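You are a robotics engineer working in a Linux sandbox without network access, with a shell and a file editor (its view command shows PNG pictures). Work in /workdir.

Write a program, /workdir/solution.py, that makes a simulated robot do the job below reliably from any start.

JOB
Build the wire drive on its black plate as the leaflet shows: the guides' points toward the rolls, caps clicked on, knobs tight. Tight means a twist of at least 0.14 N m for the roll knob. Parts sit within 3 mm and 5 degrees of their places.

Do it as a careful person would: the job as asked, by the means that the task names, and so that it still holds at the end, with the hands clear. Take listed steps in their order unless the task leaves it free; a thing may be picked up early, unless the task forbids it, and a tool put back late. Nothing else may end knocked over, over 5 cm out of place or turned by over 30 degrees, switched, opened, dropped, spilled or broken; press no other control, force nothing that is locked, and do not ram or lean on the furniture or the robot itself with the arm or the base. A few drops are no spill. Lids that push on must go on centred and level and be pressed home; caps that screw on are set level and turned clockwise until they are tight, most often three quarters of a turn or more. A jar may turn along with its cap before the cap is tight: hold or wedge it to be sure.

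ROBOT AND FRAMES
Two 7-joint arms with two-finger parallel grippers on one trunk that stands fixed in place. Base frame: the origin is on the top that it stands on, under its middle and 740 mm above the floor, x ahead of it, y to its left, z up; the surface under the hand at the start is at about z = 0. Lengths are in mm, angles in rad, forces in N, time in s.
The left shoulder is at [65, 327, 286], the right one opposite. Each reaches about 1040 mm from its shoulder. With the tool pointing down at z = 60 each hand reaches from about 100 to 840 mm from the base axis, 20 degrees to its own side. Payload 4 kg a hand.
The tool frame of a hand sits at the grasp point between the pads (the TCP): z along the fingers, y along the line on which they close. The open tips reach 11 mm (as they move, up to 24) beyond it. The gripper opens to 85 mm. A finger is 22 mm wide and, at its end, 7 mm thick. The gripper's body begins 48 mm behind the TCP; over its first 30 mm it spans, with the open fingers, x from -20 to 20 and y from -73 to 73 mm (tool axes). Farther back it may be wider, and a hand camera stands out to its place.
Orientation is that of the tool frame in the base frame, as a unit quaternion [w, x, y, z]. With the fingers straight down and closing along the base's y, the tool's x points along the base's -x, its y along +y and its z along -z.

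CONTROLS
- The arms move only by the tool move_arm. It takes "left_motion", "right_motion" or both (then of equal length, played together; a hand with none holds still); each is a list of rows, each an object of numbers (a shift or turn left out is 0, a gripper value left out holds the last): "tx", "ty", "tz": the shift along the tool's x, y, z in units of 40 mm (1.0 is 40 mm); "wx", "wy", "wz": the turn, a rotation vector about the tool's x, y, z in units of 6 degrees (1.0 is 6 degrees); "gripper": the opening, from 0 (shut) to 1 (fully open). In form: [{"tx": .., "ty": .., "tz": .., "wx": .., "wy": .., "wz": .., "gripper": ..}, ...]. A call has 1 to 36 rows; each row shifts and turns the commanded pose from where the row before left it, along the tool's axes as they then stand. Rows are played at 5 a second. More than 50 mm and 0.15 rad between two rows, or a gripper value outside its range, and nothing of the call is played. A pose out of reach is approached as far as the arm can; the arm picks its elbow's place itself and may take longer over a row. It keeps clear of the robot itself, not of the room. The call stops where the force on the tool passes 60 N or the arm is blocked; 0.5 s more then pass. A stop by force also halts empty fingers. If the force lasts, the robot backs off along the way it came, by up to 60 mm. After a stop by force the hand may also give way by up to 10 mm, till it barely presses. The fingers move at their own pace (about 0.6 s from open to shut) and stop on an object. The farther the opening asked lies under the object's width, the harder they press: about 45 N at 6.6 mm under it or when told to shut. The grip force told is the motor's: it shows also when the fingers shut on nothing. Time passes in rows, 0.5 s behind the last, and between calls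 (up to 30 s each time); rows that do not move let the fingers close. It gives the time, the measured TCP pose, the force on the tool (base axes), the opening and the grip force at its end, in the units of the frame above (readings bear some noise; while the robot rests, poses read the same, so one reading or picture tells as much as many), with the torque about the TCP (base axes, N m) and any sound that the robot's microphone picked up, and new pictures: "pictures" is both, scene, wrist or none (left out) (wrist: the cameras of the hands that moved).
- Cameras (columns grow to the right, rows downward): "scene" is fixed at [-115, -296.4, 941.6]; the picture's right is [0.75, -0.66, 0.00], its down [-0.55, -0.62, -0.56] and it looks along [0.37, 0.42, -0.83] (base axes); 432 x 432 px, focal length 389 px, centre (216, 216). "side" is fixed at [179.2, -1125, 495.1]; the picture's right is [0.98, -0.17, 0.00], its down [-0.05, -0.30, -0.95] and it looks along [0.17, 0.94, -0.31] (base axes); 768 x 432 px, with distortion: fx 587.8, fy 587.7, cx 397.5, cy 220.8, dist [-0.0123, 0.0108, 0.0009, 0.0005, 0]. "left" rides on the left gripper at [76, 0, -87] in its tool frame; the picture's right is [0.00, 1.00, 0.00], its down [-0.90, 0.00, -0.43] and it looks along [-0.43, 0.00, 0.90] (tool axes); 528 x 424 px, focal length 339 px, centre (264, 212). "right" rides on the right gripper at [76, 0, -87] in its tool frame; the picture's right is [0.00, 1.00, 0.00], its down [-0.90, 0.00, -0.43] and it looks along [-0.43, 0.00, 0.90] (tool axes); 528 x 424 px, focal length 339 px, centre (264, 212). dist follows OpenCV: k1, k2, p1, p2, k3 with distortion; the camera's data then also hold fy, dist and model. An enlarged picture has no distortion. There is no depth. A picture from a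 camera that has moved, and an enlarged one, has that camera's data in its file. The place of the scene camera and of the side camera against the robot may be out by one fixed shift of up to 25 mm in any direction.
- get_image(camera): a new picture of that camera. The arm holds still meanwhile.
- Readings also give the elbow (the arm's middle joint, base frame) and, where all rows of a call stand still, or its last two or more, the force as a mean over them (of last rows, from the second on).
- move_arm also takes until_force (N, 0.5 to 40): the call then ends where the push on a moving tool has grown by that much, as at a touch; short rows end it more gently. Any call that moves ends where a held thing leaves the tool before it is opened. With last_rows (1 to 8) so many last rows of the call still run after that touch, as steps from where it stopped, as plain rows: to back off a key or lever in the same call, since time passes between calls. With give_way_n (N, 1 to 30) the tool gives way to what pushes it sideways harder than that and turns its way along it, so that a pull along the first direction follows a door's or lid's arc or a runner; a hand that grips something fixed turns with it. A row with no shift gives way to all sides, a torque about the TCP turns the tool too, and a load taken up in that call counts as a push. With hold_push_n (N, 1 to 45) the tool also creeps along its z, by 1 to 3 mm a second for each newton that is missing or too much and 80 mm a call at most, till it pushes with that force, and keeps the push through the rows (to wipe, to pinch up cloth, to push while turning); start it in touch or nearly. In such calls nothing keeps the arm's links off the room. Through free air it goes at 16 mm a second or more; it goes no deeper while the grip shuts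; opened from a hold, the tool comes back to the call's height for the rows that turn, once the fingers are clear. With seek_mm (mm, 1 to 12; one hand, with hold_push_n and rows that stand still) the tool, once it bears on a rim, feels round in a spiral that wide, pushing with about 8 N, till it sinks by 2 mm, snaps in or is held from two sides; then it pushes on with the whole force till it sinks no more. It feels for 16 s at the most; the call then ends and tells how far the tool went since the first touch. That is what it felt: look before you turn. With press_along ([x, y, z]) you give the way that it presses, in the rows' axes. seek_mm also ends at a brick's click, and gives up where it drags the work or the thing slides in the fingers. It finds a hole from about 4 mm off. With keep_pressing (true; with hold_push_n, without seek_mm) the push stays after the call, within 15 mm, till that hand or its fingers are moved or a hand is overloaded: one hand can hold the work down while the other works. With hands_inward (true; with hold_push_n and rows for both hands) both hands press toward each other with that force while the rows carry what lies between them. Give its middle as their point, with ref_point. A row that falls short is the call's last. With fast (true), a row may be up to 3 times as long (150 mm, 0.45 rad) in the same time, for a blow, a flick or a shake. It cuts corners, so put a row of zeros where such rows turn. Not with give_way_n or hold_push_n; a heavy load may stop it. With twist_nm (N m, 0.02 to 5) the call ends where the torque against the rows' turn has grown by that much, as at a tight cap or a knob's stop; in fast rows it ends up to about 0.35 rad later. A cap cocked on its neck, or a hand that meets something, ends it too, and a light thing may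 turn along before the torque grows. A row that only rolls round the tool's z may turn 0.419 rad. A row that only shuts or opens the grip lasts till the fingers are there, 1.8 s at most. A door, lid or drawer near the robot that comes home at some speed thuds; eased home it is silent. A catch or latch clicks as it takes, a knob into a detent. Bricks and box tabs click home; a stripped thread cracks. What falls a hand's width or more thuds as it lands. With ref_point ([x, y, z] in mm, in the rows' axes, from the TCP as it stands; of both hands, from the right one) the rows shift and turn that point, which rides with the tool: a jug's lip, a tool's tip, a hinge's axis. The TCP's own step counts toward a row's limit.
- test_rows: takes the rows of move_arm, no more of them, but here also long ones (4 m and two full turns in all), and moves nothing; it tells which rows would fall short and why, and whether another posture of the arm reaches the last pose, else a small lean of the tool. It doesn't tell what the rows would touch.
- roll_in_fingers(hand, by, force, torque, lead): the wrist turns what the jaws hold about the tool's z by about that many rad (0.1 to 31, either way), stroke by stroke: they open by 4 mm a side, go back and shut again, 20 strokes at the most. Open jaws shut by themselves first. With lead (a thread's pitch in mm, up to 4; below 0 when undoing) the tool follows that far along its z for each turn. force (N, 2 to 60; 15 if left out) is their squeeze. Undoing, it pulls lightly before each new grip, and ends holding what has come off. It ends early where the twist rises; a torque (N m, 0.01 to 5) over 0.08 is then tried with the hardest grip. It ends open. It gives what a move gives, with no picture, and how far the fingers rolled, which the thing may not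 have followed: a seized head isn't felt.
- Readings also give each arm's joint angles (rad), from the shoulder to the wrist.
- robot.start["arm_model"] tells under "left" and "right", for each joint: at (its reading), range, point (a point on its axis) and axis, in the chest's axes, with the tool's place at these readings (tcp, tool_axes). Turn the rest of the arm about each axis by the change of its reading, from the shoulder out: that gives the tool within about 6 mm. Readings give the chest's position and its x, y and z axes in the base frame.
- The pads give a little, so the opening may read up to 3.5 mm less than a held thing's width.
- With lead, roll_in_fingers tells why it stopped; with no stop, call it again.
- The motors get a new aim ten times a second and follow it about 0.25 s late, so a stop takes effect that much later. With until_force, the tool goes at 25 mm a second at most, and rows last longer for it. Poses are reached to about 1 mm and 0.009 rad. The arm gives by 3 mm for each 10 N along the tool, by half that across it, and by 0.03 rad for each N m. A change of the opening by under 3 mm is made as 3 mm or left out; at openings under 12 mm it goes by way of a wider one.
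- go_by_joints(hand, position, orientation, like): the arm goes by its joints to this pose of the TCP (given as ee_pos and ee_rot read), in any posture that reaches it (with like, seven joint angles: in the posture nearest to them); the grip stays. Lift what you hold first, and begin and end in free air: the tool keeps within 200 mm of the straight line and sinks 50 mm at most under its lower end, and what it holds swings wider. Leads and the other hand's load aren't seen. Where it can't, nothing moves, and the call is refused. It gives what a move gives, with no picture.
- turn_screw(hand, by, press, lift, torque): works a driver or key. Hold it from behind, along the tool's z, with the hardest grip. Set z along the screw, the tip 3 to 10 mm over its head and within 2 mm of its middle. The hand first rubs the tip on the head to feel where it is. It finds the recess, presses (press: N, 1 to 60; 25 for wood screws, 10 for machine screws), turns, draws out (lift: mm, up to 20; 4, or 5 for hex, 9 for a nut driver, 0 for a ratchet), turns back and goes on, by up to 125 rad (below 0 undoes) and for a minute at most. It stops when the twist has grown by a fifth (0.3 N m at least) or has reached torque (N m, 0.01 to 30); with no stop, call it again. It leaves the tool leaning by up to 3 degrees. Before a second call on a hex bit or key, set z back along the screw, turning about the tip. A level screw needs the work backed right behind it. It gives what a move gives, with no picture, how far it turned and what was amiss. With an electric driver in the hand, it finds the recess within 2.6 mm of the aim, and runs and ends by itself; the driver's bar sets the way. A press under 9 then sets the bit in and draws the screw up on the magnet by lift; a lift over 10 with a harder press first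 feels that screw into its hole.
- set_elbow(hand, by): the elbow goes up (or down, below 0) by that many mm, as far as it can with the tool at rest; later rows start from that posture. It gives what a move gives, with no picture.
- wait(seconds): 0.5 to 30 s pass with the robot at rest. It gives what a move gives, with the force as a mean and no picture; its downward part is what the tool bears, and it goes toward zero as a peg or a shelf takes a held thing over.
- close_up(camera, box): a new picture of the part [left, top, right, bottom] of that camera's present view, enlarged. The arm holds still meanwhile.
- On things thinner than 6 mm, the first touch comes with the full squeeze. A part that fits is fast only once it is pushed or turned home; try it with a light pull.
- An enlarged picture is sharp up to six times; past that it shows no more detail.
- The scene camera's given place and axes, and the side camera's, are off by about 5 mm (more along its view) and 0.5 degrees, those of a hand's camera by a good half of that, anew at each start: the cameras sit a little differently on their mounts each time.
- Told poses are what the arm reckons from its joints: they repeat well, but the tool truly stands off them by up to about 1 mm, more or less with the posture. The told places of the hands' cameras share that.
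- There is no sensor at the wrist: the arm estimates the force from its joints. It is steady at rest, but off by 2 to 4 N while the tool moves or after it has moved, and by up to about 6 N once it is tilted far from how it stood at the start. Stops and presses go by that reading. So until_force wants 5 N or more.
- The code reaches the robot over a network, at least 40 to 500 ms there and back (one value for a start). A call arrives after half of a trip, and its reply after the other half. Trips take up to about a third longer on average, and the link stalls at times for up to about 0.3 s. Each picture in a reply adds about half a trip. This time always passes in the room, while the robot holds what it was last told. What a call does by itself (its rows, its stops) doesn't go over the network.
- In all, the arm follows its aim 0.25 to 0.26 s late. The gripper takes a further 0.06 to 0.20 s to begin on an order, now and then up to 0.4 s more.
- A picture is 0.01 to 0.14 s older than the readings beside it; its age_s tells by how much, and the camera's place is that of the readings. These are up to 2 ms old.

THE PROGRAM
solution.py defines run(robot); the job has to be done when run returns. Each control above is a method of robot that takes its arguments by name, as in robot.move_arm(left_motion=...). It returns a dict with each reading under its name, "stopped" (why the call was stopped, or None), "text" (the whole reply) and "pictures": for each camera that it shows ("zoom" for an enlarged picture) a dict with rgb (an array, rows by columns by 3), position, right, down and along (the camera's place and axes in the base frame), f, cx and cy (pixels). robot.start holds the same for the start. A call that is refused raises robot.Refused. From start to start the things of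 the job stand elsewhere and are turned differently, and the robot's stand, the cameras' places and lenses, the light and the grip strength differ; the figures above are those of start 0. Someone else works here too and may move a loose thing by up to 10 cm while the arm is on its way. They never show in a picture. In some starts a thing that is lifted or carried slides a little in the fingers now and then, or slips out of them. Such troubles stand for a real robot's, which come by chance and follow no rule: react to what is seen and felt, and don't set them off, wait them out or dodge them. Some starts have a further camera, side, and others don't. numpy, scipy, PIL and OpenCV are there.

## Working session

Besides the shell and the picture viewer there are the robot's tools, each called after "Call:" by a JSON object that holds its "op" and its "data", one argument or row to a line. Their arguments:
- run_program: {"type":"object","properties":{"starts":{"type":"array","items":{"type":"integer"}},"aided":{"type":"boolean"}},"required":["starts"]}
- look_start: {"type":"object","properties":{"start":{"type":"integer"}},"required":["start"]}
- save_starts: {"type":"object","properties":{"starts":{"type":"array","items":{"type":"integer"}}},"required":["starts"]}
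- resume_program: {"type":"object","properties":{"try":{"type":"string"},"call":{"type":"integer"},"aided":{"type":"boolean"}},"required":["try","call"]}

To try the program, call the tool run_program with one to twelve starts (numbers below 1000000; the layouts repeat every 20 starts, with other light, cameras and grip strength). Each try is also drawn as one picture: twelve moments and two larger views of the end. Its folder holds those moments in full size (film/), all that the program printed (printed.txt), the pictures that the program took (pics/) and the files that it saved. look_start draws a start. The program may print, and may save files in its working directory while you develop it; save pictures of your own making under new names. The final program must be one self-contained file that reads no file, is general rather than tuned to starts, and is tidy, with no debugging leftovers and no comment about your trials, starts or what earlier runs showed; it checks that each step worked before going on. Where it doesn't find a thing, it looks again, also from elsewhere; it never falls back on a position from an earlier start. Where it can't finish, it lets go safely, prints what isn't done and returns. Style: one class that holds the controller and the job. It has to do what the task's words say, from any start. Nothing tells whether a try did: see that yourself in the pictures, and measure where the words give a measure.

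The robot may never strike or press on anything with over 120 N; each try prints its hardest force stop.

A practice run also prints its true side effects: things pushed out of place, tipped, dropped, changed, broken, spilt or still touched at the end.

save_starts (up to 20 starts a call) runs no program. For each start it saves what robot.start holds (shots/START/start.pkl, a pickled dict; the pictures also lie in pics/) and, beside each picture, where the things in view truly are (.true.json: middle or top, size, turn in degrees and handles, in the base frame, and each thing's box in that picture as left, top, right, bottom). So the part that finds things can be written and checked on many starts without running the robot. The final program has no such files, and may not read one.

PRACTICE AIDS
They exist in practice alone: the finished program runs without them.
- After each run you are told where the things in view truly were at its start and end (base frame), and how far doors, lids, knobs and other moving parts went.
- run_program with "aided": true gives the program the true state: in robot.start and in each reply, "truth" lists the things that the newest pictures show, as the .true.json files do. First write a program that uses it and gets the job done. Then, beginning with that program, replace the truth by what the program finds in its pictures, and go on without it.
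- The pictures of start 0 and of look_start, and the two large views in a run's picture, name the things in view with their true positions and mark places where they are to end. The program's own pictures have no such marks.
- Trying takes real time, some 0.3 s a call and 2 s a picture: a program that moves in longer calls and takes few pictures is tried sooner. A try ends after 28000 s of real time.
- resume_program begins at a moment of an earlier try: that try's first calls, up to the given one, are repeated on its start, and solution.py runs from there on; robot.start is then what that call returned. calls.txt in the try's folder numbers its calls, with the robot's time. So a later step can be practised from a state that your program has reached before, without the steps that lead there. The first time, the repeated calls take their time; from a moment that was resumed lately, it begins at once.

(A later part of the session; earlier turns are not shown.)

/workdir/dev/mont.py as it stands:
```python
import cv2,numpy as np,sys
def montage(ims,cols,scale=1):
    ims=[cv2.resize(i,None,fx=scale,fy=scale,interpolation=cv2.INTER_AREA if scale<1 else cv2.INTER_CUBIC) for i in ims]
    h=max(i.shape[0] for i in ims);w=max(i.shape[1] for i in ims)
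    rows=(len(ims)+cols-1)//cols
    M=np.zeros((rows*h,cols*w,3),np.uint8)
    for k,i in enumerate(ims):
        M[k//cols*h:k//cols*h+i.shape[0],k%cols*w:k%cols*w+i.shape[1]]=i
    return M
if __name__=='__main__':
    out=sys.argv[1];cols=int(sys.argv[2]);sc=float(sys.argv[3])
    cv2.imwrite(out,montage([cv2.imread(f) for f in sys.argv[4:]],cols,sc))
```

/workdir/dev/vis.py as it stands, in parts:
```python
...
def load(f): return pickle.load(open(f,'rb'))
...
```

```bash
cd /workdir; cat src/b_vision.py
```

```text
# ---------------------------------------------------------------- pictures

def project(view, points):
    local = (np.asarray(points, float) - view.origin) @ view.axes
    return view.centre + view.f * local[..., :2] / np.maximum(local[..., 2:], 1.0)


def cast(view, pixels, height):
    """Where the rays through these pixels meet the level plane at this height."""
    flat = (np.asarray(pixels, float) - view.centre) / view.f
    rays = np.concatenate([flat, np.ones(flat.shape[:-1] + (1,))], -1) @ view.axes.T
    return view.origin + rays * (height - view.origin[2]) / np.minimum(rays[..., 2:], -0.05)


def remounted(view, mount):
    """The view with its camera shifted (mm) and turned (rad) in its own axes."""
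    return SimpleNamespace(**{**vars(view), "origin": view.origin + view.axes @ mount[:3],
                              "axes": view.axes @ Rotation.from_rotvec(mount[3:]).as_matrix()})


def lookup(image, pixels):
    """The image's values at these pixels, zero outside of it."""
    u, v = np.floor(pixels[..., 0]).astype(int), np.floor(pixels[..., 1]).astype(int)
    inside = (u >= 0) & (u < image.shape[1]) & (v >= 0) & (v < image.shape[0])
    values = image[np.where(inside, v, 0), np.where(inside, u, 0)]
    return values * (inside if image.ndim == 2 else inside[..., None])


def shadow_of(view, *solids):
    """Mask of the pixels that convex solids, given by their corners, cover."""
    mask = np.zeros(view.rgb.shape[:2], np.uint8)
    for corners in solids:
        if ((corners - view.origin) @ view.axes[:, 2]).max() > 10:
            pixels = np.clip(project(view, corners) - 0.5, -3e4, 3e4)
            cv2.fillConvexPoly(mask, cv2.convexHull(np.round(pixels * 8).astype(np.int32)), 1, shift=3)
    return mask > 0


def grown(mask, pixels):
    size = 2 * max(1, int(round(pixels))) + 1
    return cv2.dilate(mask.astype(np.uint8), cv2.getStructuringElement(cv2.MORPH_ELLIPSE, (size, size))) > 0


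def box_corners(low, high):
    return np.array(list(itertools.product(*zip(low, high))), float)


def cylinder_corners(foot, radius, top):
    angles = np.linspace(0, 2 * np.pi, 16, endpoint=False)
    return foot + np.array([(radius * np.cos(a), radius * np.sin(a), z) for a in angles for z in (0, top)])


def colour_masks(view):
    """Sorts the pixels by colour, against the table top's colour in this very picture."""
    log = np.log(cv2.GaussianBlur(view.rgb.astype(np.float32), (0, 0), 0.7) + 8)
    warm, tan, light = log[..., 0] - log[..., 1], log[..., 1] - log[..., 2], log.mean(2)
    table = (tan > 0.16) & (tan < 0.6) & (warm > -0.03) & (warm < 0.33) & (light > 4.1)
    if table.sum() < 500:
        table = np.ones_like(table)
    for spread in (0.15, 0.08):
        near = np.hypot(warm - np.median(warm[table]), tan - np.median(tan[table])) < spread
        table = table & near if (table & near).any() else table
    warm, tan, light = (x - np.median(x[table]) for x in (warm, tan, light))
    masks = {
        "table": (np.hypot(warm, tan) < 0.12) & (light > -0.85),
        "green": (warm < -0.45) & (tan > -0.15),
        "blue": (warm < -0.28) & (tan < -0.55),
        "red": (warm > 0.4) & (tan < 0.1),
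        "orange": (warm > 0.3) & (tan > 0.15),
        "yellow": (abs(warm) < 0.25) & (tan > 0.62) & (light > -0.8),
        "brass": (abs(warm) < 0.25) & (tan > 0.12) & (tan < 0.85),
        "grey": ((tan < -0.1) | (light < -0.85)) & (warm > -0.3) & (warm < 0.15) & (tan > -0.6) & (tan < 0.15),
    }
    return SimpleNamespace(light=light, **masks)


def loose_parts(view):
    """The parts that stand on the table in a view: (kind, foot, score) for each."""
    colours, found = view.colours, []
    for colour in sorted({kind.colour for kind in KINDS.values()}):
        mask = getattr(colours, colour) & ~view.hidden
        solid = ndimage.binary_fill_holes(cv2.morphologyEx(mask.astype(np.uint8), cv2.MORPH_CLOSE, np.ones((3, 3))))
        solid = cv2.morphologyEx(solid.astype(np.uint8), cv2.MORPH_OPEN, np.ones((3, 3)))
        count, labels, stats, centres = cv2.connectedComponentsWithStats(solid, connectivity=4)
        for label, name in itertools.product(range(1, count), KINDS):
            kind = KINDS[name]
            if kind.colour != colour or stats[label, cv2.CC_STAT_AREA] < 30:
                continue
            foot = cast(view, centres[label] + 0.5, 0.4 * kind.body[-1][1]) * [1, 1, 0]
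            scale = view.f / ((foot - view.origin) @ view.axes[:, 2])
            steep = view.origin[2] > 0.75 * np.linalg.norm((foot - view.origin)[:2])
            if not steep or not 90 < stats[label, cv2.CC_STAT_AREA] / scale ** 2 < 4500:
                continue
            for _ in range(2):
                outline = shadow_of(view, *(cylinder_corners(foot, *c) for c in kind.body))
                seen = outline & ~view.hidden
                if seen.any():
                    middle = np.argwhere(seen).mean(0)[::-1]
                    foot = foot + cast(view, centres[label], 0) - cast(view, middle, 0)
            rim = grown(outline, 9 * scale) & ~grown(outline, 3 * scale) & ~view.hidden
            if seen.sum() < 0.6 * outline.sum() or rim.sum() < 20:
                continue
            blob = labels == label
            overlap = (blob & seen).sum() / (blob | seen).sum()
            around = (colours.table | (colours.brass if "guide" in name else False))[rim].mean()
            light = np.median(colours.light[blob & seen]) if (blob & seen).any() else 0.0
            shade = {"knob": light < -0.7, "roll gear": light > -1.25, "middle guide": light > -0.5}.get(name, True)
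            if overlap > 0.55 and around > 0.6 and shade and mask[seen].mean() > 0.4:
                found.append((name, foot, overlap * around * seen.sum() / outline.sum()))
    best = []
    for candidate in sorted(found, key=lambda c: -c[2]):
        if all(np.linalg.norm(candidate[1] - other[1]) > 18 for other in best):
            best.append(candidate)
    return best


def find_plate(views):
    """The plate's rough pose (x, y, yaw) from its dark top and white arrow, or None."""
    step = 2.0
    xs, ys = np.arange(40, 720, step), np.arange(-480, 480, step)
    grid = np.stack([*np.meshgrid(xs, ys), np.full((len(ys), len(xs)), PLATE_TOP)], -1)
    dark, seen, light = (np.zeros(grid.shape[:2], np.float32) for _ in range(3))
    for view in views:
        pixels, free = project(view, grid), ~view.fingers
        dark += lookup(view.colours.grey & (view.colours.light < -0.25) & free, pixels)
        light += lookup(view.colours.light * free, pixels)
        seen += lookup(free, pixels)
    evidence, light = (2 * dark - seen) / np.maximum(seen, 1), light / np.maximum(seen, 1)
    local = np.stack(np.meshgrid(*[np.arange(-75, 76) * step] * 2), -1)
    best = (0.0, None)
    for yaw in range(0, 180, 2):
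        outside = (abs(local @ turned("z", yaw)[:2, :2]) - [100, 70]).max(-1)
        inner, rim = outside < 0, (outside > 0) & (outside < 22)
        match = cv2.filter2D(evidence, -1, (inner / inner.sum() - rim / rim.sum()).astype(np.float32))
        row, column = np.unravel_index(match.argmax(), match.shape)
        if match[row, column] > best[0]:
            best = (match[row, column], (xs[column], ys[row], yaw))
    if best[0] < 0.7:
        return None
    x, y, yaw = best[1]
    light = ndimage.maximum_filter(light, 5)
    arrow = np.array([(u, ARROW[0][1]) for u in range(44, 76, 2)])

    def arrow_light(angle):
        return lookup(light, (arrow @ turned("z", angle)[:2, :2].T + [x - xs[0], y - ys[0]]) / step + 0.5).mean()

    return np.array([x, y, wrapped(max((yaw, yaw + 180), key=arrow_light))])


def find_leaflet(views, plate):
    """The pose (x, y, yaw) of the middle of the leaflet's lower edge, in the plate's manner."""
    half, back, top = LEAFLET
    slope = np.array([0, back, top]) / np.hypot(back, top)
    paper = [(u, 0, 0) + slope * s for u in np.linspace(4 - half, half - 4, 30) for s in (3, 6)]
    paper += [(u * (half - 4), 0, 0) + slope * s for u in (-1, 1) for s in range(15, 200, 15)]
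    table = [(u, -v, 0) for u in np.linspace(-half, half, 30) for v in (4, 9)]
    table += [(u * (half + 6), 0, 0) + slope * s for u in (-1, 1) for s in range(0, 50, 4)]
    maps = []
    for view in views:
        white = view.colours.grey & (view.colours.light > -0.3)
        contrast = (white.astype(np.float32) - view.colours.table) * ~view.fingers
        maps.append(cv2.GaussianBlur(contrast, (0, 0), 1.5))
    points, signs = np.array(paper + table), np.r_[np.ones(len(paper)), -np.ones(len(table))]
    best = np.array([*(plate[:2] + turned("z", plate[2])[:2, 1] * 165), plate[2]])
    for steps, counts in (((7, 14, 2.5), (11, 7, 6)), ((2, 3, 0.6), (4, 5, 4))):
        shifts = np.array(list(itertools.product(*(np.arange(-n, n + 1) * s for s, n in zip(steps[:2], counts)))))
        options = []
        for yaw in best[2] + np.arange(-counts[2], counts[2] + 1) * steps[2]:
            placed = points @ turned("z", yaw).T + np.c_[best[:2] + shifts, np.zeros(len(shifts))][:, None]
            score = sum(lookup(m, project(view, placed)) @ signs for m, view in zip(maps, views))
            options.append((score.max(), *(best[:2] + shifts[score.argmax()]), yaw))
        best = np.array(max(options)[1:])
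    return best


# ------------------------------------------------- fitting edges to pictures
# An edge model takes the camera's place in the thing's own frame and gives
# points on the edges that show from there, with the edges' directions.

def line(start, end, count, trim=0.12):
    start, end = np.array(start, float), np.array(end, float)
    points = start + np.linspace(trim, 1 - trim, count)[:, None] * (end - start)
    return points, np.tile(unit(end - start), (count, 1))


def polygon(corners, z, counts, trim=0.12):
    ends = zip(corners, [*corners[1:], corners[0]], itertools.cycle(counts))
    return [line((*a, z), (*b, z), count, trim) for a, b, count in ends]


def arc(radius, z, count, middle=0.0, span=360.0):
    angles = np.radians(middle + span * ((np.arange(count) + 0.5) / count - 0.5))
    c, s, zero = np.cos(angles), np.sin(angles), np.zeros(count)
    return np.c_[radius * c, radius * s, zero + z], np.c_[-s, c, zero]


def rounded(edge, radius, eye):
    """The outline of a rod of this radius round an edge that runs anticlockwise."""
    points, directions = edge
    return points + radius * unit(np.cross(directions, eye - points)), directions


def flanks(radius, low, high, eye, count):
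    """The two straight sides of an upright cylinder."""
    spread = np.degrees(np.arccos(min(1.0, radius / max(np.linalg.norm(eye[:2]), 1e-6))))
    feet = [turned("z", heading(eye) + side * spread)[:, 0] * radius for side in (-1, 1)]
    return [line(foot + low * UP, foot + high * UP, count) for foot in feet]


def plate_edges(eye):
    edges = polygon(ARROW, 0.3, (6, 2, 10, 2, 10, 2, 6), 0.25)
    corners = [(95.9, -65.9), (95.9, 65.9), (-95.9, 65.9), (-95.9, -65.9)]
    for points, directions in polygon(corners, -3.8, (22, 30), 0.04):
        facing = np.cross(directions[0], UP) @ (eye - points[0]) > 0
        edges.append(rounded((points - facing * 4.55 * UP, directions), 4.1, eye))
    return edges


def guide_edges(name, eye):
    a, b = KINDS[name].width / 2 + 0.8, KINDS[name].width / 2 - 0.2
    corners = [(a, -b), (a, b), (-a, b), (-a, -b)]
    edges = polygon(corners, 41.8, (12,))
    facing = [eye[0] > a, eye[1] > b, eye[0] < -a, eye[1] < -b]
    for k, corner in enumerate(corners):
        if facing[k] != facing[k - 1]:
            edges.append(line((*corner, 24), (*corner, 42), 8))
            edges.append(line((*corner, 0), (*corner, 12), 4))
    return edges


def part_edges(name, eye):
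    near = heading(eye)
    if name == "drive gear":
        square = [(6.25, -6.25), (6.25, 6.25), (-6.25, 6.25), (-6.25, -6.25)]
        return polygon(square, 24, (14,)) + [arc(9.7, 23.7, 30)] + flanks(10, 12, 23, eye, 6)
    if name == "roll gear":
        return [arc(6.4, 23.8, 50), arc(9.75, 23.75, 40)] + flanks(10, 12, 23, eye, 6)
    if name.endswith("roll"):
        return [arc(19.75, 12.75, 60), arc(10.8, 12.75, 40), arc(19.8, 0.2, 20, near, 120)]
    if name == "cap":
        return [rounded(arc(11.3, 12.8, 44, near + 180, 190), 2.2, eye), arc(13.4, 0.1, 36, near, 150)]
    if name == "knob":
        return [arc(3.3, 27.8, 30), arc(12.1, 27.7, 50), arc(13.9, 0.1, 26, near, 140)]
    return guide_edges(name, eye)


def pose_axes(pose):
    """The axes of a thing's pose (x, y, z, yaw, tilt about x, tilt about y)."""
    return turned("x", pose[4]) @ turned("y", pose[5]) @ turned("z", pose[3])


def edge_points(view, model, pose):
    edges = model((view.origin - pose[:3]) @ pose_axes(pose))
    return tuple(np.vstack(column) for column in zip(*edges))


def traced(view, edges, pose):
    """The pixels of a thing's edge points, and the edges' normals there."""
    axes = pose_axes(pose)
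    pixels = project(view, edges[0] @ axes.T + pose[:3])
    along = unit(project(view, (edges[0] + 0.1 * edges[1]) @ axes.T + pose[:3]) - pixels)
    return pixels, np.c_[-along[:, 1], along[:, 0]]


def scale_at(view, point):
    """Pixels for each mm at this point."""
    return view.f / ((point[:3] - view.origin) @ view.axes[:, 2])


def smoothed(view, pixels):
    return cv2.GaussianBlur(np.log(view.rgb.astype(np.float32) + 14), (0, 0), max(pixels, 0.7))


def nearest_edges(image, pixels, normals, reach):
    """How far along each normal the clearest edge lies, and how clear it is."""
    offsets = np.linspace(-reach, reach, 41)
    samples = (pixels[:, None] + normals[:, None] * offsets[:, None] - 0.5).astype(np.float32)
    profile = cv2.remap(image, samples[..., 0], samples[..., 1], cv2.INTER_LINEAR, borderMode=cv2.BORDER_REPLICATE)
    gap = int(np.clip(round(10 / reach), 1, 5))
    slope = np.linalg.norm(profile[:, 2 * gap:] - profile[:, :-2 * gap], axis=2) / (gap * reach / 10)
    offsets = offsets[gap:-gap]
    peak = (slope * np.exp(-0.5 * (offsets / reach) ** 2)).argmax(1)
    height = slope[np.arange(len(peak)), peak]
    crest = np.maximum(slope - 0.8 * height[:, None], 0) * (abs(offsets - offsets[peak, None]) < 0.4 * reach)
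    inside = ((pixels > 3) & (pixels < np.array(image.shape[1::-1]) - 3)).all(1)
    height = height * inside * (peak > 0) * (peak < len(offsets) - 1)
    return (crest * offsets).sum(1) / (crest.sum(1) + 1e-9), height


def fit_edges(views, model, guess, spread, reaches, blur):
    """Fits a thing's pose to its edges in the views.

    guess and spread hold the pose's six numbers and may go on with six for the
    camera's mount; a spread of zero holds a number fixed. Gives the numbers and the
    share of the edge points in sight that the pictures bear out.
    """
    guess, spread = (np.r_[x, np.zeros(12 - len(x))] for x in (guess, spread))
    free, state = np.flatnonzero(spread), guess.copy()
    images = [smoothed(view, blur * scale_at(view, guess)) for view in views]

    def misfit(numbers, matches):
        return np.concatenate([((traced(remounted(view, numbers[6:]), edges, numbers)[0] - found) * normals).sum(1)
                               / scale for view, edges, found, normals, scale in matches])

    for reach in reaches:
        matches, weights, in_sight = [], [], 0
        for view, image in zip(views, images):
            seen_from, scale = remounted(view, state[6:]), scale_at(view, state)
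            edges = edge_points(seen_from, model, state)
            pixels, normals = traced(seen_from, edges, state)
            offsets, clear = nearest_edges(image, pixels, normals, max(reach * scale, 2.0))
            visible = lookup(~view.fingers, pixels)
            in_sight += visible.sum()
            clear = clear * max(1.0, blur * scale) * visible
            matches.append((view, edges, pixels + normals * offsets[:, None], normals, scale))
            weights.append(np.where(clear > 0.025, clear / (clear + 0.05), 0))
        weights, noise = np.concatenate(weights), reach / 4
        for _ in range(3):
            errors = misfit(state, matches)
            slopes = np.stack([(misfit(state + np.eye(12)[k] * spread[k] * 1e-3, matches) - errors) * 1e3
                               for k in free], 1)
            trust = weights / (1 + (errors / noise) ** 2) / (4 * noise) ** 2
            pull = slopes.T @ (trust * errors) + (state - guess)[free] / spread[free]
            state[free] -= spread[free] * np.linalg.solve(slopes.T * trust @ slopes + np.eye(len(free)), pull)
    borne_out = (abs(misfit(state, matches)) < 0.45) & (weights > 0)
    return state, borne_out.sum() / max(in_sight, 0.3 * len(weights))


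def search_edges(view, model, guess, reach, yaws):
    """The level shift, within reach, and the yaw that lay a thing's edges best on the picture."""
    scale = scale_at(view, guess)
    image = smoothed(view, 0.45 * scale)
    dx, dy = (cv2.Sobel(image, -1, *order) * scale / 8 for order in ((1, 0), (0, 1)))
    tensor = np.stack([(dx * dx).sum(2), (dx * dy).sum(2), (dy * dy).sum(2)], -1)
    steps = np.arange(-reach, reach + 0.1, 0.6)
    shifts = np.array([(x, y, 0) for x in steps for y in steps])
    best = (-1.0, guess)
    for yaw in yaws:
        pose = np.r_[guess[:3], yaw, guess[4:]]
        edges = edge_points(view, model, pose)
        normals = traced(view, edges, pose)[1]
        values = lookup(tensor, project(view, edges[0] @ pose_axes(pose).T + pose[:3] + shifts[:, None]))
        across = np.maximum((values * np.c_[normals[:, 0] ** 2, 2 * normals.prod(1), normals[:, 1] ** 2]).sum(-1), 0)
        along = np.maximum(values[..., 0] + values[..., 2] - across, 0)
        strength = np.maximum(np.sqrt(across) - np.sqrt(along), 0)
        scores = (strength / (strength + 0.15)).mean(1)
        if scores.max() > best[0]:
            best = (scores.max(), pose + np.r_[shifts[scores.argmax()], 0, 0, 0])
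    return best[1]
```

```bash
cd /workdir; cat dev/vis.py; cat dev/base.py; cat solution.py; cat /tmp/t.py
```

```text
import sys,pickle,json,time; sys.path.insert(0,'/workdir/dev')
exec(open('/workdir/src/a_head.py').read()+open('/workdir/src/b_vision.py').read())
from mont import montage
np.set_printoptions(suppress=True,precision=2,linewidth=170)
NAME={'plain feed roll':'plain roll','grooved feed roll':'grooved roll','inlet wire guide':'inlet guide','middle wire guide':'middle guide','outlet wire guide':'outlet guide','axle cap':'cap','roll knob':'knob','drive gear':'drive gear','roll gear':'roll gear'}
def load(f): return pickle.load(open(f,'rb'))
def mk(p,opening=85):
    U,_,V=np.linalg.svd(np.array([p['right'],p['down'],p['along']],float).T)
    v=SimpleNamespace(rgb=p['rgb'],origin=np.array(p['position'],float),axes=U@V,f=p['f'],centre=np.array([p['cx'],p['cy']]))
    cam=turned('y',-CAMERA_PITCH)@turned('z',90); R=v.axes@cam.T; at=v.origin-R@CAMERA_AT
    sol=[]
    for s in(1,-1):
        y,z=opening/2,tip_reach(opening)
        for lo,hi in(((-13,y-2,z-40),(13,y+10,z+2)),((-16,y,z-60),(16,y+20,z-6)),((-20,y-8,-60),(22,y+40,z-38))):
            sol.append((box_corners(lo,hi)*[1,s,1])@R.T+at)
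    v.fingers=shadow_of(v,*sol); v.colours=colour_masks(v); v.hidden=v.fingers.copy()
    return v
def paint(v):
    o=np.zeros_like(v.rgb)
    for k,c in dict(table=(90,110,130),brass=(0,120,180),grey=(200,200,200),green=(0,255,0),blue=(255,0,0),red=(0,0,255),orange=(0,128,255),yellow=(0,255,255)).items(): o[getattr(v.colours,k)]=c
    o[v.hidden]//=2
    return o
def truth(s): return [(NAME[t['name']],np.array([*t['centre'][:2],0.]),t['yaw']) for t in json.load(open(f'/workdir/shots/{s%20}/pics/000_scene.true.json'))['things']]
import numpy as np, cv2, pickle
from scipy.spatial.transform import Rotation as Rot
DOWN=np.diag([-1.,1,-1])
def Rz(a): return Rot.from_rotvec([0,0,a]).as_matrix()
def Ry(a): return Rot.from_rotvec([0,a,0]).as_matrix()
class B:
    def __init__(s,robot):
        s.r=robot; s.last=robot.start
    def pose(s,h):
        q=s.last[h+'_ee_rot']
        return np.array(s.last[h+'_ee_pos'],float),Rot.from_quat([q[1],q[2],q[3],q[0]]).as_matrix()
    def rows(s,p0,R0,p1,R1,step=45,turn=0.14):
        rv=Rot.from_matrix(R0.T@R1).as_rotvec()
        n=int(max(1,np.ceil(np.linalg.norm(p1-p0)/step),np.ceil(np.linalg.norm(rv)/turn)))
        out=[];R=R0
        for i in range(n):
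            d=R.T@(p1-p0)/n/40; w=np.degrees(rv/n)/6
            out.append(dict(tx=d[0],ty=d[1],tz=d[2],wx=w[0],wy=w[1],wz=w[2]))
            R=R@Rot.from_rotvec(rv/n).as_matrix()
        return [{k:float(v) for k,v in r.items()} for r in out]
    def go(s,h,p,R,grip=None,step=45,**kw):
        p0,R0=s.pose(h)
        rows=s.rows(p0,R0,np.array(p,float),R,step)
        if grip is not None:
            for r in rows: r['gripper']=grip/85
        for i in range(0,len(rows),36):
            s.last=s.r.move_arm(**{h+'_motion':rows[i:i+36]},**kw)
        if s.last['stopped']: print('STOP',s.last['stopped'])
        return s.last
    def save(s,name,pic):
        cv2.imwrite(name+'.png',pic['rgb'][:,:,::-1])
        pickle.dump(pic,open(name+'.pkl','wb'))
CAM=np.array([76.,0,-87]); CAMT=np.arctan2(0.43,0.9028)
def view(target,dist,yaw,tilt):
    """tilt: camera's angle from straight down (deg); yaw: deg"""
    R=Rz(np.radians(yaw))@Ry(CAMT-np.radians(tilt))@DOWN
    along=R@np.array([-np.sin(CAMT),0,np.cos(CAMT)])
    c=np.array(target,float)-dist*along
    return c-R@CAM,R
def proj(pic,P):
    d=np.asarray(P,float)-pic['position']
    z=d@pic['along']
    return np.stack([pic['cx']+pic['f']*(d@pic['right'])/z,pic['cy']+pic['f']*(d@pic['down'])/z],-1)
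def zoom_at(b,h,pic,P,k):
    u,v=proj(pic,P); w,hh=528/k,424/k
    u=min(max(u,w/2),528-w/2); v=min(max(v,hh/2),424-hh/2)
    return b.r.close_up(camera=h,box=[float(u-w/2),float(v-hh/2),float(u+w/2),float(v+hh/2)])['pictures']['zoom']
import pickle
import numpy as np, cv2
from scipy.spatial.transform import Rotation as Rot
DOWN=np.diag([-1.,1,-1])
SIDE={'left':1,'right':-1}
def turn(axis,deg): return Rot.from_euler(axis,deg,degrees=True).as_matrix()
def tool(yaw,lean): return turn('z',yaw)@turn('y',lean)@DOWN
CAM=np.array([76.5,-.7,-86.7]); PITCH=25.45
def view(target,dist,yaw,tilt):
    R=tool(yaw,PITCH-tilt)
    along=R@turn('y',-PITCH)[:,2]
    return np.array(target,float)-dist*along-R@CAM,yaw,PITCH-tilt
class B:
    def __init__(s,robot):
        s.r=robot; s.last=robot.start
        s.cmd={h:s.pose(h) for h in SIDE}
    def pose(s,h):
        return np.array(s.last[h+'_ee_pos'],float),Rot.from_quat(np.roll(s.last[h+'_ee_rot'],-1)).as_matrix()
    def angles(s,h):
        p,R=s.cmd[h]
        yaw=np.degrees(np.arctan2(-R[0,1],R[1,1])); lean=np.degrees(np.arctan2(*(-(turn('z',-yaw)@R)[[0,2],2])))
        w=p-309.5*R[:,2]; az=np.degrees(np.arctan2(w[1]-330*SIDE[h],w[0]-60))
        guess=az+SIDE[h]*(180-np.degrees(s.last[h+'_joint angles'][6]))
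        return guess+(yaw-guess+180)%360-180,lean
    def go(s,h,p1,yaw1,lean1):
        p0,R0=s.cmd[h]; yaw0,lean0=s.angles(h); p1=np.array(p1,float)
        n=int(max(1,np.ceil(np.linalg.norm(p1-p0)/40),np.ceil(np.hypot(yaw1-yaw0,lean1-lean0)/7.5)))
        rows=[];p,R=p0,R0
        for t in np.arange(1,n+1)/n:
            q=p0+(p1-p0)*t;Q=tool(yaw0+(yaw1-yaw0)*t,lean0+(lean1-lean0)*t)
            rows.append(dict(zip(('tx','ty','tz','wx','wy','wz'),map(float,np.r_[R.T@(q-p)/40,Rot.from_matrix(R.T@Q).as_rotvec(degrees=True)/6]))));p,R=q,Q
        for i in range(0,n,36):
            s.last=s.r.move_arm(**{h+'_motion':rows[i:i+36]})
        s.cmd[h]=(p,R)
        err=np.linalg.norm(s.pose(h)[0]-p)
        if err>3 or s.last['stopped']:
            s.log.append(('short',h,p1,yaw1,lean1,s.last['text'][-300:])); s.cmd[h]=s.pose(h)
    def pic(s,h):
        s.last=s.r.wait(seconds=.5)
        g=s.r.get_image(camera=h); p=dict(g['pictures'][h]); p['hand']=h; p['ee']=s.pose(h); p['cmd']=s.cmd[h]; p['joints']=s.last[h+'_joint angles']; p['truth']=s.last.get('truth'); return p
def run(robot):
    b=B(robot); b.log=[]; pics=[]
    for h,k in SIDE.items():
        p=b.pose(h)[0]
        b.go(h,[p[0]-60,p[1],380],0,0)
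    def park(h):
        k=SIDE[h]; b.go(h,[175,640*k,300],180*k,0)
    for h,k in SIDE.items():
        b.go(h,[380,330*k,380],60*k,0)
        t=b.last['t'];j=b.last[h+'_joint angles']; b.last=robot.set_elbow(hand=h,by=300); b.log.append((b.last['t']-t,j,b.last[h+'_joint angles'],b.last['text'][-100:]))
        park(h)
    for h,k in SIDE.items():
        for x,y,yaw in [(300,450,180),(520,380,135),(250,130,90),(400,0,90)]:
            b.go(h,*view([x,y*k,0],450,yaw*k,0)); pics.append(b.pic(h))
        b.go(h,[380,330*k,380],120*k,0)
        park(h)
    pickle.dump(pics,open('survey.pkl','wb')); open('log.txt','w').write('\n'.join(map(str,b.log+[(p['hand'],p['joints']) for p in pics])))
exec(open('dev/vis.py').read())
V=[mk(p) for p in load('runs/009_start19/survey.pkl')]
t=time.time();pl=find_plate(V);print(pl,time.time()-t)
t=time.time();print(find_leaflet(V,pl),time.time()-t)
for h,vs in(('l',V[2:4]),('r',V[6:8])):
    t=time.time();print(fit_edges(vs,plate_edges,[*pl[:2],50,pl[2],0,0,0,0,0,0,0,0],[10,10,.3,5,0,0,3,3,3,.01,.01,.01],(8,5,3,2,1.2),.2),time.time()-t)
ims=[]
for s,vs in [(19,V)]+[(s,[mk(load(f'shots/{s}/start.pkl')['pictures'][h]) for h in SIDES]) for s in range(20)]:
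    T=truth(s);out=[]
    for v in vs:
        D=loose_parts(v)
        for n,f,sc in D:
            d,k=min((np.linalg.norm(f-x[1]),x[0]) for x in T)
            if (d>8 or k!=n) and not(n=='cap' and d>30): out.append(f'FP {n} {f[:2].round()} {sc:.2f} d{d:.0f} {k}')
        for n,f,_ in T:
            u=project(v,f+[0,0,10])
            if (u>25).all() and (u<[503,400]).all() and not lookup(grown(v.fingers,20),u) and v.origin[2]>.8*np.linalg.norm((f-v.origin)[:2]) and not any(np.linalg.norm(f-x[1])<15 for x in D): out.append(f'miss {n} {u.round()}')
        ims+=[v.rgb[...,::-1],paint(v)]
    print(s,out)
cv2.imwrite('dev/m1.png',montage([ims[i] for i in (2,3,4,5,16,17,24,25,32,33,40,41,52,53,80,81)],4,.8))
```

View /workdir/start0/pics/000_scene.png

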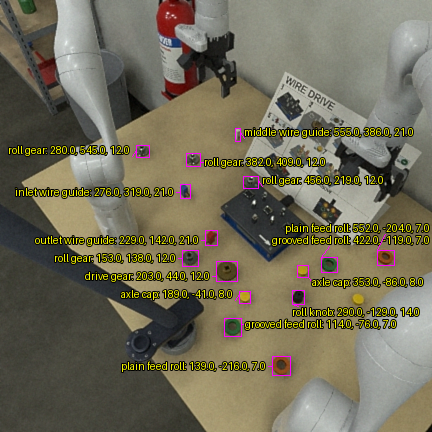

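```bash
cd /workdir; ls runs/004_start0 runs/007_start0 runs/005_start0 runs/009_start19; cat dev/mont.py; python3 -c "
import pickle
p=pickle.load(open('runs/004_start0/p0_a.pkl','rb')); print({k:(v if k!='rgb' else v.shape) for k,v in p.items()})
s=pickle.load(open('shots/0/start.pkl','rb')); print(s.keys()); print(s['arm_model'])
"; head -c 1500 shots/0/pics/000_scene.true.json
```

```text
runs/004_start0:
calls.txt
film
film.png
p0_a.pkl
p0_a.png
p0_h.pkl
p0_h.png
p0_s.pkl
p0_s.png
p0_u.pkl
p0_u.png
p0_v.pkl
p0_v.png
p0_w.pkl
p0_w.png
p1_a.pkl
p1_a.png
p1_h.pkl
p1_h.png
p1_s.pkl
p1_s.png
p1_u.pkl
p1_u.png
p1_v.pkl
p1_v.png
p1_w.pkl
p1_w.png
p2_a.pkl
p2_a.png
p2_h.pkl
p2_h.png
p2_s.pkl
p2_s.png
p2_u.pkl
p2_u.png
p2_v.pkl
p2_v.png
p2_w.pkl
p2_w.png
p3_a.pkl
p3_a.png
p3_h.pkl
p3_h.png
p3_s.pkl
p3_s.png
p3_u.pkl
p3_u.png
p3_v.pkl
p3_v.png
p3_w.pkl
p3_w.png
p4_a.pkl
p4_a.png
p4_h.pkl
p4_h.png
p4_s.pkl
p4_s.png
p4_u.pkl
p4_u.png
p4_v.pkl
p4_v.png
p4_w.pkl
p4_w.png
p5_a.pkl
p5_a.png
p5_h.pkl
p5_h.png
p5_s.pkl
p5_s.png
p5_u.pkl
p5_u.png
p5_v.pkl
p5_v.png
p5_w.pkl
p5_w.png
p6_a.pkl
p6_a.png
p6_h.pkl
p6_h.png
p6_s.pkl
p6_s.png
p6_u.pkl
p6_u.png
p6_v.pkl
p6_v.png
p6_w.pkl
p6_w.png
p7_a.pkl
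p7_a.png
p7_h.pkl
p7_h.png
p7_s.pkl
p7_s.png
p7_u.pkl
p7_u.png
p7_v.pkl
p7_v.png
p7_w.pkl
p7_w.png
p8_a.pkl
p8_a.png
p8_h.pkl
p8_h.png
p8_s.pkl
p8_s.png
p8_u.pkl
p8_u.png
p8_v.pkl
p8_v.png
p8_w.pkl
p8_w.png
pics
printed.txt
solution.py

runs/005_start0:
calls.txt
film
film.png
pics
printed.txt
solution.py
v0.pkl
v0.png
v1.pkl
v1.png
v2.pkl
v2.png
v3.pkl
v3.png
v4.pkl
v4.png
v5.pkl
v5.png
v6.pkl
v6.png
v7.pkl
v7.png
z0_0.pkl
z0_0.png
z0_1.pkl
z0_1.png
z0_2.pkl
z0_2.png
z0_3.pkl
z0_3.png
z1_0.pkl
z1_0.png
z1_1.pkl
z1_1.png
z1_2.pkl
z1_2.png
z1_3.pkl
z1_3.png
z2_0.pkl
z2_0.png
z2_1.pkl
z2_1.png
z2_2.pkl
z2_2.png
z2_3.pkl
z2_3.png
z3_0.pkl
z3_0.png
z3_1.pkl
z3_1.png
z3_2.pkl
z3_2.png
z3_3.pkl
z3_3.png
z4_0.pkl
z4_0.png
z4_1.pkl
z4_1.png
z4_2.pkl
z4_2.png
z4_3.pkl
z4_3.png

runs/007_start0:
a_axle cap.pkl
a_axle cap.png
a_roll knob.pkl
a_roll knob.png
calls.txt
cap0.pkl
cap0.png
cap1.pkl
cap1.png
film
film.png
knob0.pkl
knob0.png
knob1.pkl
knob1.png
knob2.pkl
knob2.png
knob3.pkl
knob3.png
knob4.pkl
knob4.png
knob5.pkl
knob5.png
knob6.pkl
knob6.png
pics
printed.txt
solution.py

runs/009_start19:
calls.txt
film
film.png
log.txt
pics
printed.txt
solution.py
survey.pkl
import cv2,numpy as np,sys
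def montage(ims,cols,scale=1):
    ims=[cv2.resize(i,None,fx=scale,fy=scale,interpolation=cv2.INTER_AREA if scale<1 else cv2.INTER_CUBIC) for i in ims]
    h=max(i.shape[0] for i in ims);w=max(i.shape[1] for i in ims)
    rows=(len(ims)+cols-1)//cols
    M=np.zeros((rows*h,cols*w,3),np.uint8)
    for k,i in enumerate(ims):
        M[k//cols*h:k//cols*h+i.shape[0],k%cols*w:k%cols*w+i.shape[1]]=i
    return M
if __name__=='__main__':
    out=sys.argv[1];cols=int(sys.argv[2]);sc=float(sys.argv[3])
    cv2.imwrite(out,montage([cv2.imread(f) for f in sys.argv[4:]],cols,sc))
{'position': array([126. ,  44.2, 156.9]), 'right': array([ 2.0e-04,  1.0e+00, -4.1e-03]), 'down': array([0.9027, 0.0015, 0.4302]), 'along': array([ 0.4302, -0.0038, -0.9027]), 'f': 1354.4, 'cx': 264.4, 'cy': 156.4, 'age_s': 0.022, 'rgb': (424, 528, 3)}
dict_keys(['stopped', 'text', 't', 'left_ee_pos', 'left_ee_rot', 'left_wrist_force', 'left_torque', 'left_width', 'left_grip_force', 'left_joint angles', 'left_elbow', 'right_ee_pos', 'right_ee_rot', 'right_wrist_force', 'right_torque', 'right_width', 'right_grip_force', 'right_joint angles', 'right_elbow', 'chest position', 'chest axes', 'pictures', 'arm_model'])
{'left': {'at': [2.07712, -0.78051, 1.27496, 1.73014, 0.74403, 1.65928, 2.31343], 'range': [[-3.05433, 3.05433], [-2.19911, 2.19911], [-3.05433, 3.05433], [0.03491, 2.53073], [-3.05433, 3.05433], [-2.04204, 2.04204], [-3.05433, 3.05433]], 'point': [[60.0, 330.0, -128.3], [64.7, 327.4, 0.0], [142.1, 453.8, 149.5], [210.1, 580.3, 303.3], [346.6, 424.4, 326.3], [417.7, 346.4, 335.8], [418.0, 346.4, 168.3]], 'axis': [[0.0, 0.0, -1.0], [0.8745, -0.485, 0.0], [0.3413, 0.6154, 0.7105], [0.5846, 0.453, -0.6731], [0.6726, -0.7346, 0.0898], [0.7374, 0.6754, 0.0019], [0.0023, 0.0003, -1.0]], 'slides': [False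, False, False, False, False, False, False], 'tcp': [418.3, 346.4, 26.3], 'tool_axes': [[-1.0, 0.001, -0.0023], [0.001, 1.0, 0.0003], [0.0023, 0.0003, -1.0]]}, 'right': {'at': [0.21625, 0.41399, -0.50265, 1.41023, 0.19897, 1.36764, 2.4185], 'range': [[-3.05433, 3.05433], [-2.19911, 2.19911], [-3.05433, 3.05433], [0.03491, 2.53073], [-3.05433, 3.05433], [-2.04204, 2.04204], [-3.05433, 3.05433]], 'point': [[60.0, -330.0, -128.3], [61.2, -335.2, 0.0], [145.2, -323.3, 192.6], [223.9, -300.3, 386.5], [373.0, -160.4, 345.7], [450.7, -91.6, 324.3], [450.6, -91.4, 156.9]], 'axis': [[0.0, 0.0, 1.0], [-0.2145, 0.9767, 0.0], [-0.3929, -0.0863, -0.9155], [-0.6187, 0.7613, 0.1938], [-0.7344, -0.6481, 0.2016], [-0.6617, 0.7498, 0.0002], [0.0, -0.0003, 1.0]], 'slides': [False, False, False, False, False, False, False], 'tcp': [450.6, -91.4, 14.8], 'tool_axes': [[-1.0, 0.0001, 0.0], [0.0001, 1.0, 0.0003], [0.0, 0.0003, -1.0]]}}
{"time_s": 0.0, "things": [{"name": "drive gear", "centre": [203.0, 44.0, 12.0], "size": [52.0, 52.0, 24.0], "yaw": 70.0, "tilt": 0, "foot_top_z": [0.0, 24.0], "box": [216, 261, 237, 281]}, {"name": "roll gear", "centre": [382.0, 409.0, 12.0], "size": [40.0, 40.0, 24.0], "yaw": -43.0, "tilt": 0, "foot_top_z": [0.0, 24.0], "box": [186, 153, 200, 166]}, {"name": "grooved feed roll", "centre": [422.0, -119.0, 7.0], "size": [40.0, 40.0, 13.0], "yaw": 32.0, "tilt": 0, "foot_top_z": [0.0, 13.0], "box": [321, 257, 337, 272]}, {"name": "roll gear", "centre": [280.0, 545.0, 12.0], "size": [40.0, 40.0, 24.0], "yaw": 132.0, "tilt": 0, "foot_top_z": [0.0, 24.0], "box": [136, 145, 149, 157]}, {"name": "grooved feed roll", "centre": [114.0, -76.0, 7.0], "size": [40.0, 40.0, 13.0], "yaw": -138.0, "tilt": 0, "foot_top_z": [0.0, 13.0], "box": [224, 318, 241, 336]}, {"name": "roll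 gear", "centre": [153.0, 138.0, 12.0], "size": [40.0, 40.0, 24.0], "yaw": 49.0, "tilt": 0, "foot_top_z": [0.0, 24.0], "box": [182, 250, 198, 266]}, {"name": "plain feed roll", "centre": [552.0, -204.0, 7.0], "size": [40.0, 40.0, 13.0], "yaw": 137.0, "tilt": 0, "foot_top_z": [0.0, 13.0], "box": [377, 250, 394, 265]}, {"name": "roll gear", "centre": [456.0, 219.0, 12.0], "size": [40.0, 40.0, 24.0], "yaw": 84.0, "tilt": 0, "foot_top_z": [0.0, 24.0], "box": [243, 176, 258, 188]}, {"name": "plain feed roll", "centre": [139.0, -216.0, 7.0], "size": [40.0, 40.0, 13.0], "yaw": 78.0, "tilt": 0, "foot_top_z": [0.0, 13.0], "box
```

```bash
cd /workdir; R=runs/004_start0; python3 dev/mont.py dev/m1.png 4 0.75 $R/p0_a.png $R/p0_h.png $R/p1_a.png $R/p1_h.png $R/p2_a.png $R/p2_h.png $R/p3_a.png $R/p3_h.png $R/p4_a.png $R/p4_h.png $R/p5_a.png $R/p5_h.png $R/p8_a.png $R/p8_h.png "runs/007_start0/a_roll knob.png" runs/007_start0/knob0.png; cat $R/solution.py | tail -50; cat $R/printed.txt | head -60
```

```text
    d=np.asarray(P,float)-pic['position']
    z=d@pic['along']
    return np.stack([pic['cx']+pic['f']*(d@pic['right'])/z,pic['cy']+pic['f']*(d@pic['down'])/z],-1)
def zoom_at(b,h,pic,P,k):
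    u,v=proj(pic,P); w,hh=528/k,424/k
    u=min(max(u,w/2),528-w/2); v=min(max(v,hh/2),424-hh/2)
    return b.r.close_up(camera=h,box=[float(u-w/2),float(v-hh/2),float(u+w/2),float(v+hh/2)])['pictures']['zoom']
def run(robot):
    b=B(robot)
    T=robot.start['truth']
    def find(name,k=0): return [t for t in T if t['name']==name][k]
    # the left hand shows, the right hand looks
    jobs=[('left',find('drive gear'),18,0),('left',find('roll gear',0),18,0),('left',find('inlet wire guide'),34,None),('left',find('middle wire guide'),34,None),('left',find('outlet wire guide'),34,None),
          ('right',find('grooved feed roll'),12,0),('right',find('plain feed roll',0),12,0),('right',find('roll knob',0),20,0),('right',find('axle cap',0),12,0)]
    for n,(h,t,gz,yaw) in enumerate(jobs):
        o='right' if h=='left' else 'left'
        sg=1 if h=='left' else -1
        c=np.array(t['centre'])
        if yaw is None:
            yaw=(t['yaw']+90)%180-90
        R=Rz(np.radians(yaw))@DOWN
        if n in(0,5):
            b.go(o,[330,-sg*330,300],DOWN)
        b.go(h,[c[0],c[1],200],R,grip=85)
        r=b.go(h,[c[0],c[1],70],R,pictures='wrist')
        b.save(f'p{n}_a',zoom_at(b,h,r['pictures'][h],c,4))
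        r=b.go(h,[c[0],c[1],max(gz,22)],R,grip=60)
        b.last=r=robot.move_arm(**{h+'_motion':[{'gripper':0}]})
        print(t['name'],r[h+'_width'],r[h+'_grip_force'],r[h+'_ee_pos'],r[h+'_wrist_force'])
        b.go(h,[c[0],c[1],200],R)
        S=np.array([330,sg*80,260.])
        r=b.go(h,S,DOWN,pictures='wrist')
        b.save(f'p{n}_w',r['pictures'][h])
        b.save(f'p{n}_h',zoom_at(b,h,r['pictures'][h],S+[0,0,-5],2))
        # side view
        p,Rv=view(S+[0,0,-8],230,sg*50,88)
        r=b.go(o,p,Rv,pictures='wrist')
        b.save(f'p{n}_v',r['pictures'][o])
        b.save(f'p{n}_s',zoom_at(b,o,r['pictures'][o],S+[0,0,-8],5))
        # underside
        ax=np.array([np.sin(np.radians(sg*50)),-np.cos(np.radians(sg*50)),0])
        R2=Rot.from_rotvec(-ax*np.radians(50)).as_matrix()@DOWN
        b.go(h,S,R2)
        b.save(f'p{n}_u',zoom_at(b,o,r['pictures'][o],S+8*R2[:,2],5))
        b.go(h,S,DOWN)
        b.go(o,[330,-sg*330,300],DOWN)
        b.go(h,[c[0],c[1],200],R)
        b.go(h,[c[0],c[1],max(gz,22)],R)
        b.last=r=robot.move_arm(**{h+'_motion':[{'gripper':0.7}]})
        b.go(h,[c[0],c[1],200],R)
drive gear 52.3 44.5 [202.7, 43.7, 22.7] [0.7, 0.0, 1.0]
roll gear 40.6 44.8 [383.0, 409.3, 22.2] [0.7, -1.1, 1.5]
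inlet wire guide 0.0 32.0 [276.5, 318.8, 69.0] [-0.2, -1.9, -1.1]
middle wire guide 12.1 45.2 [555.0, 385.9, 33.5] [0.6, -0.2, -0.1]
outlet wire guide 16.0 44.7 [229.3, 141.6, 33.7] [1.0, -1.1, -0.2]
grooved feed roll 39.4 44.3 [422.3, -118.8, 22.9] [-0.3, 0.9, 2.3]
plain feed roll 40.2 44.1 [552.2, -204.7, 22.7] [1.0, 2.5, 3.3]
roll knob 0.0 32.0 [288.8, -129.2, 23.8] [0.2, 1.2, 3.0]
axle cap 26.9 45.0 [353.4, -86.4, 23.9] [-0.1, 0.0, 4.8]
```

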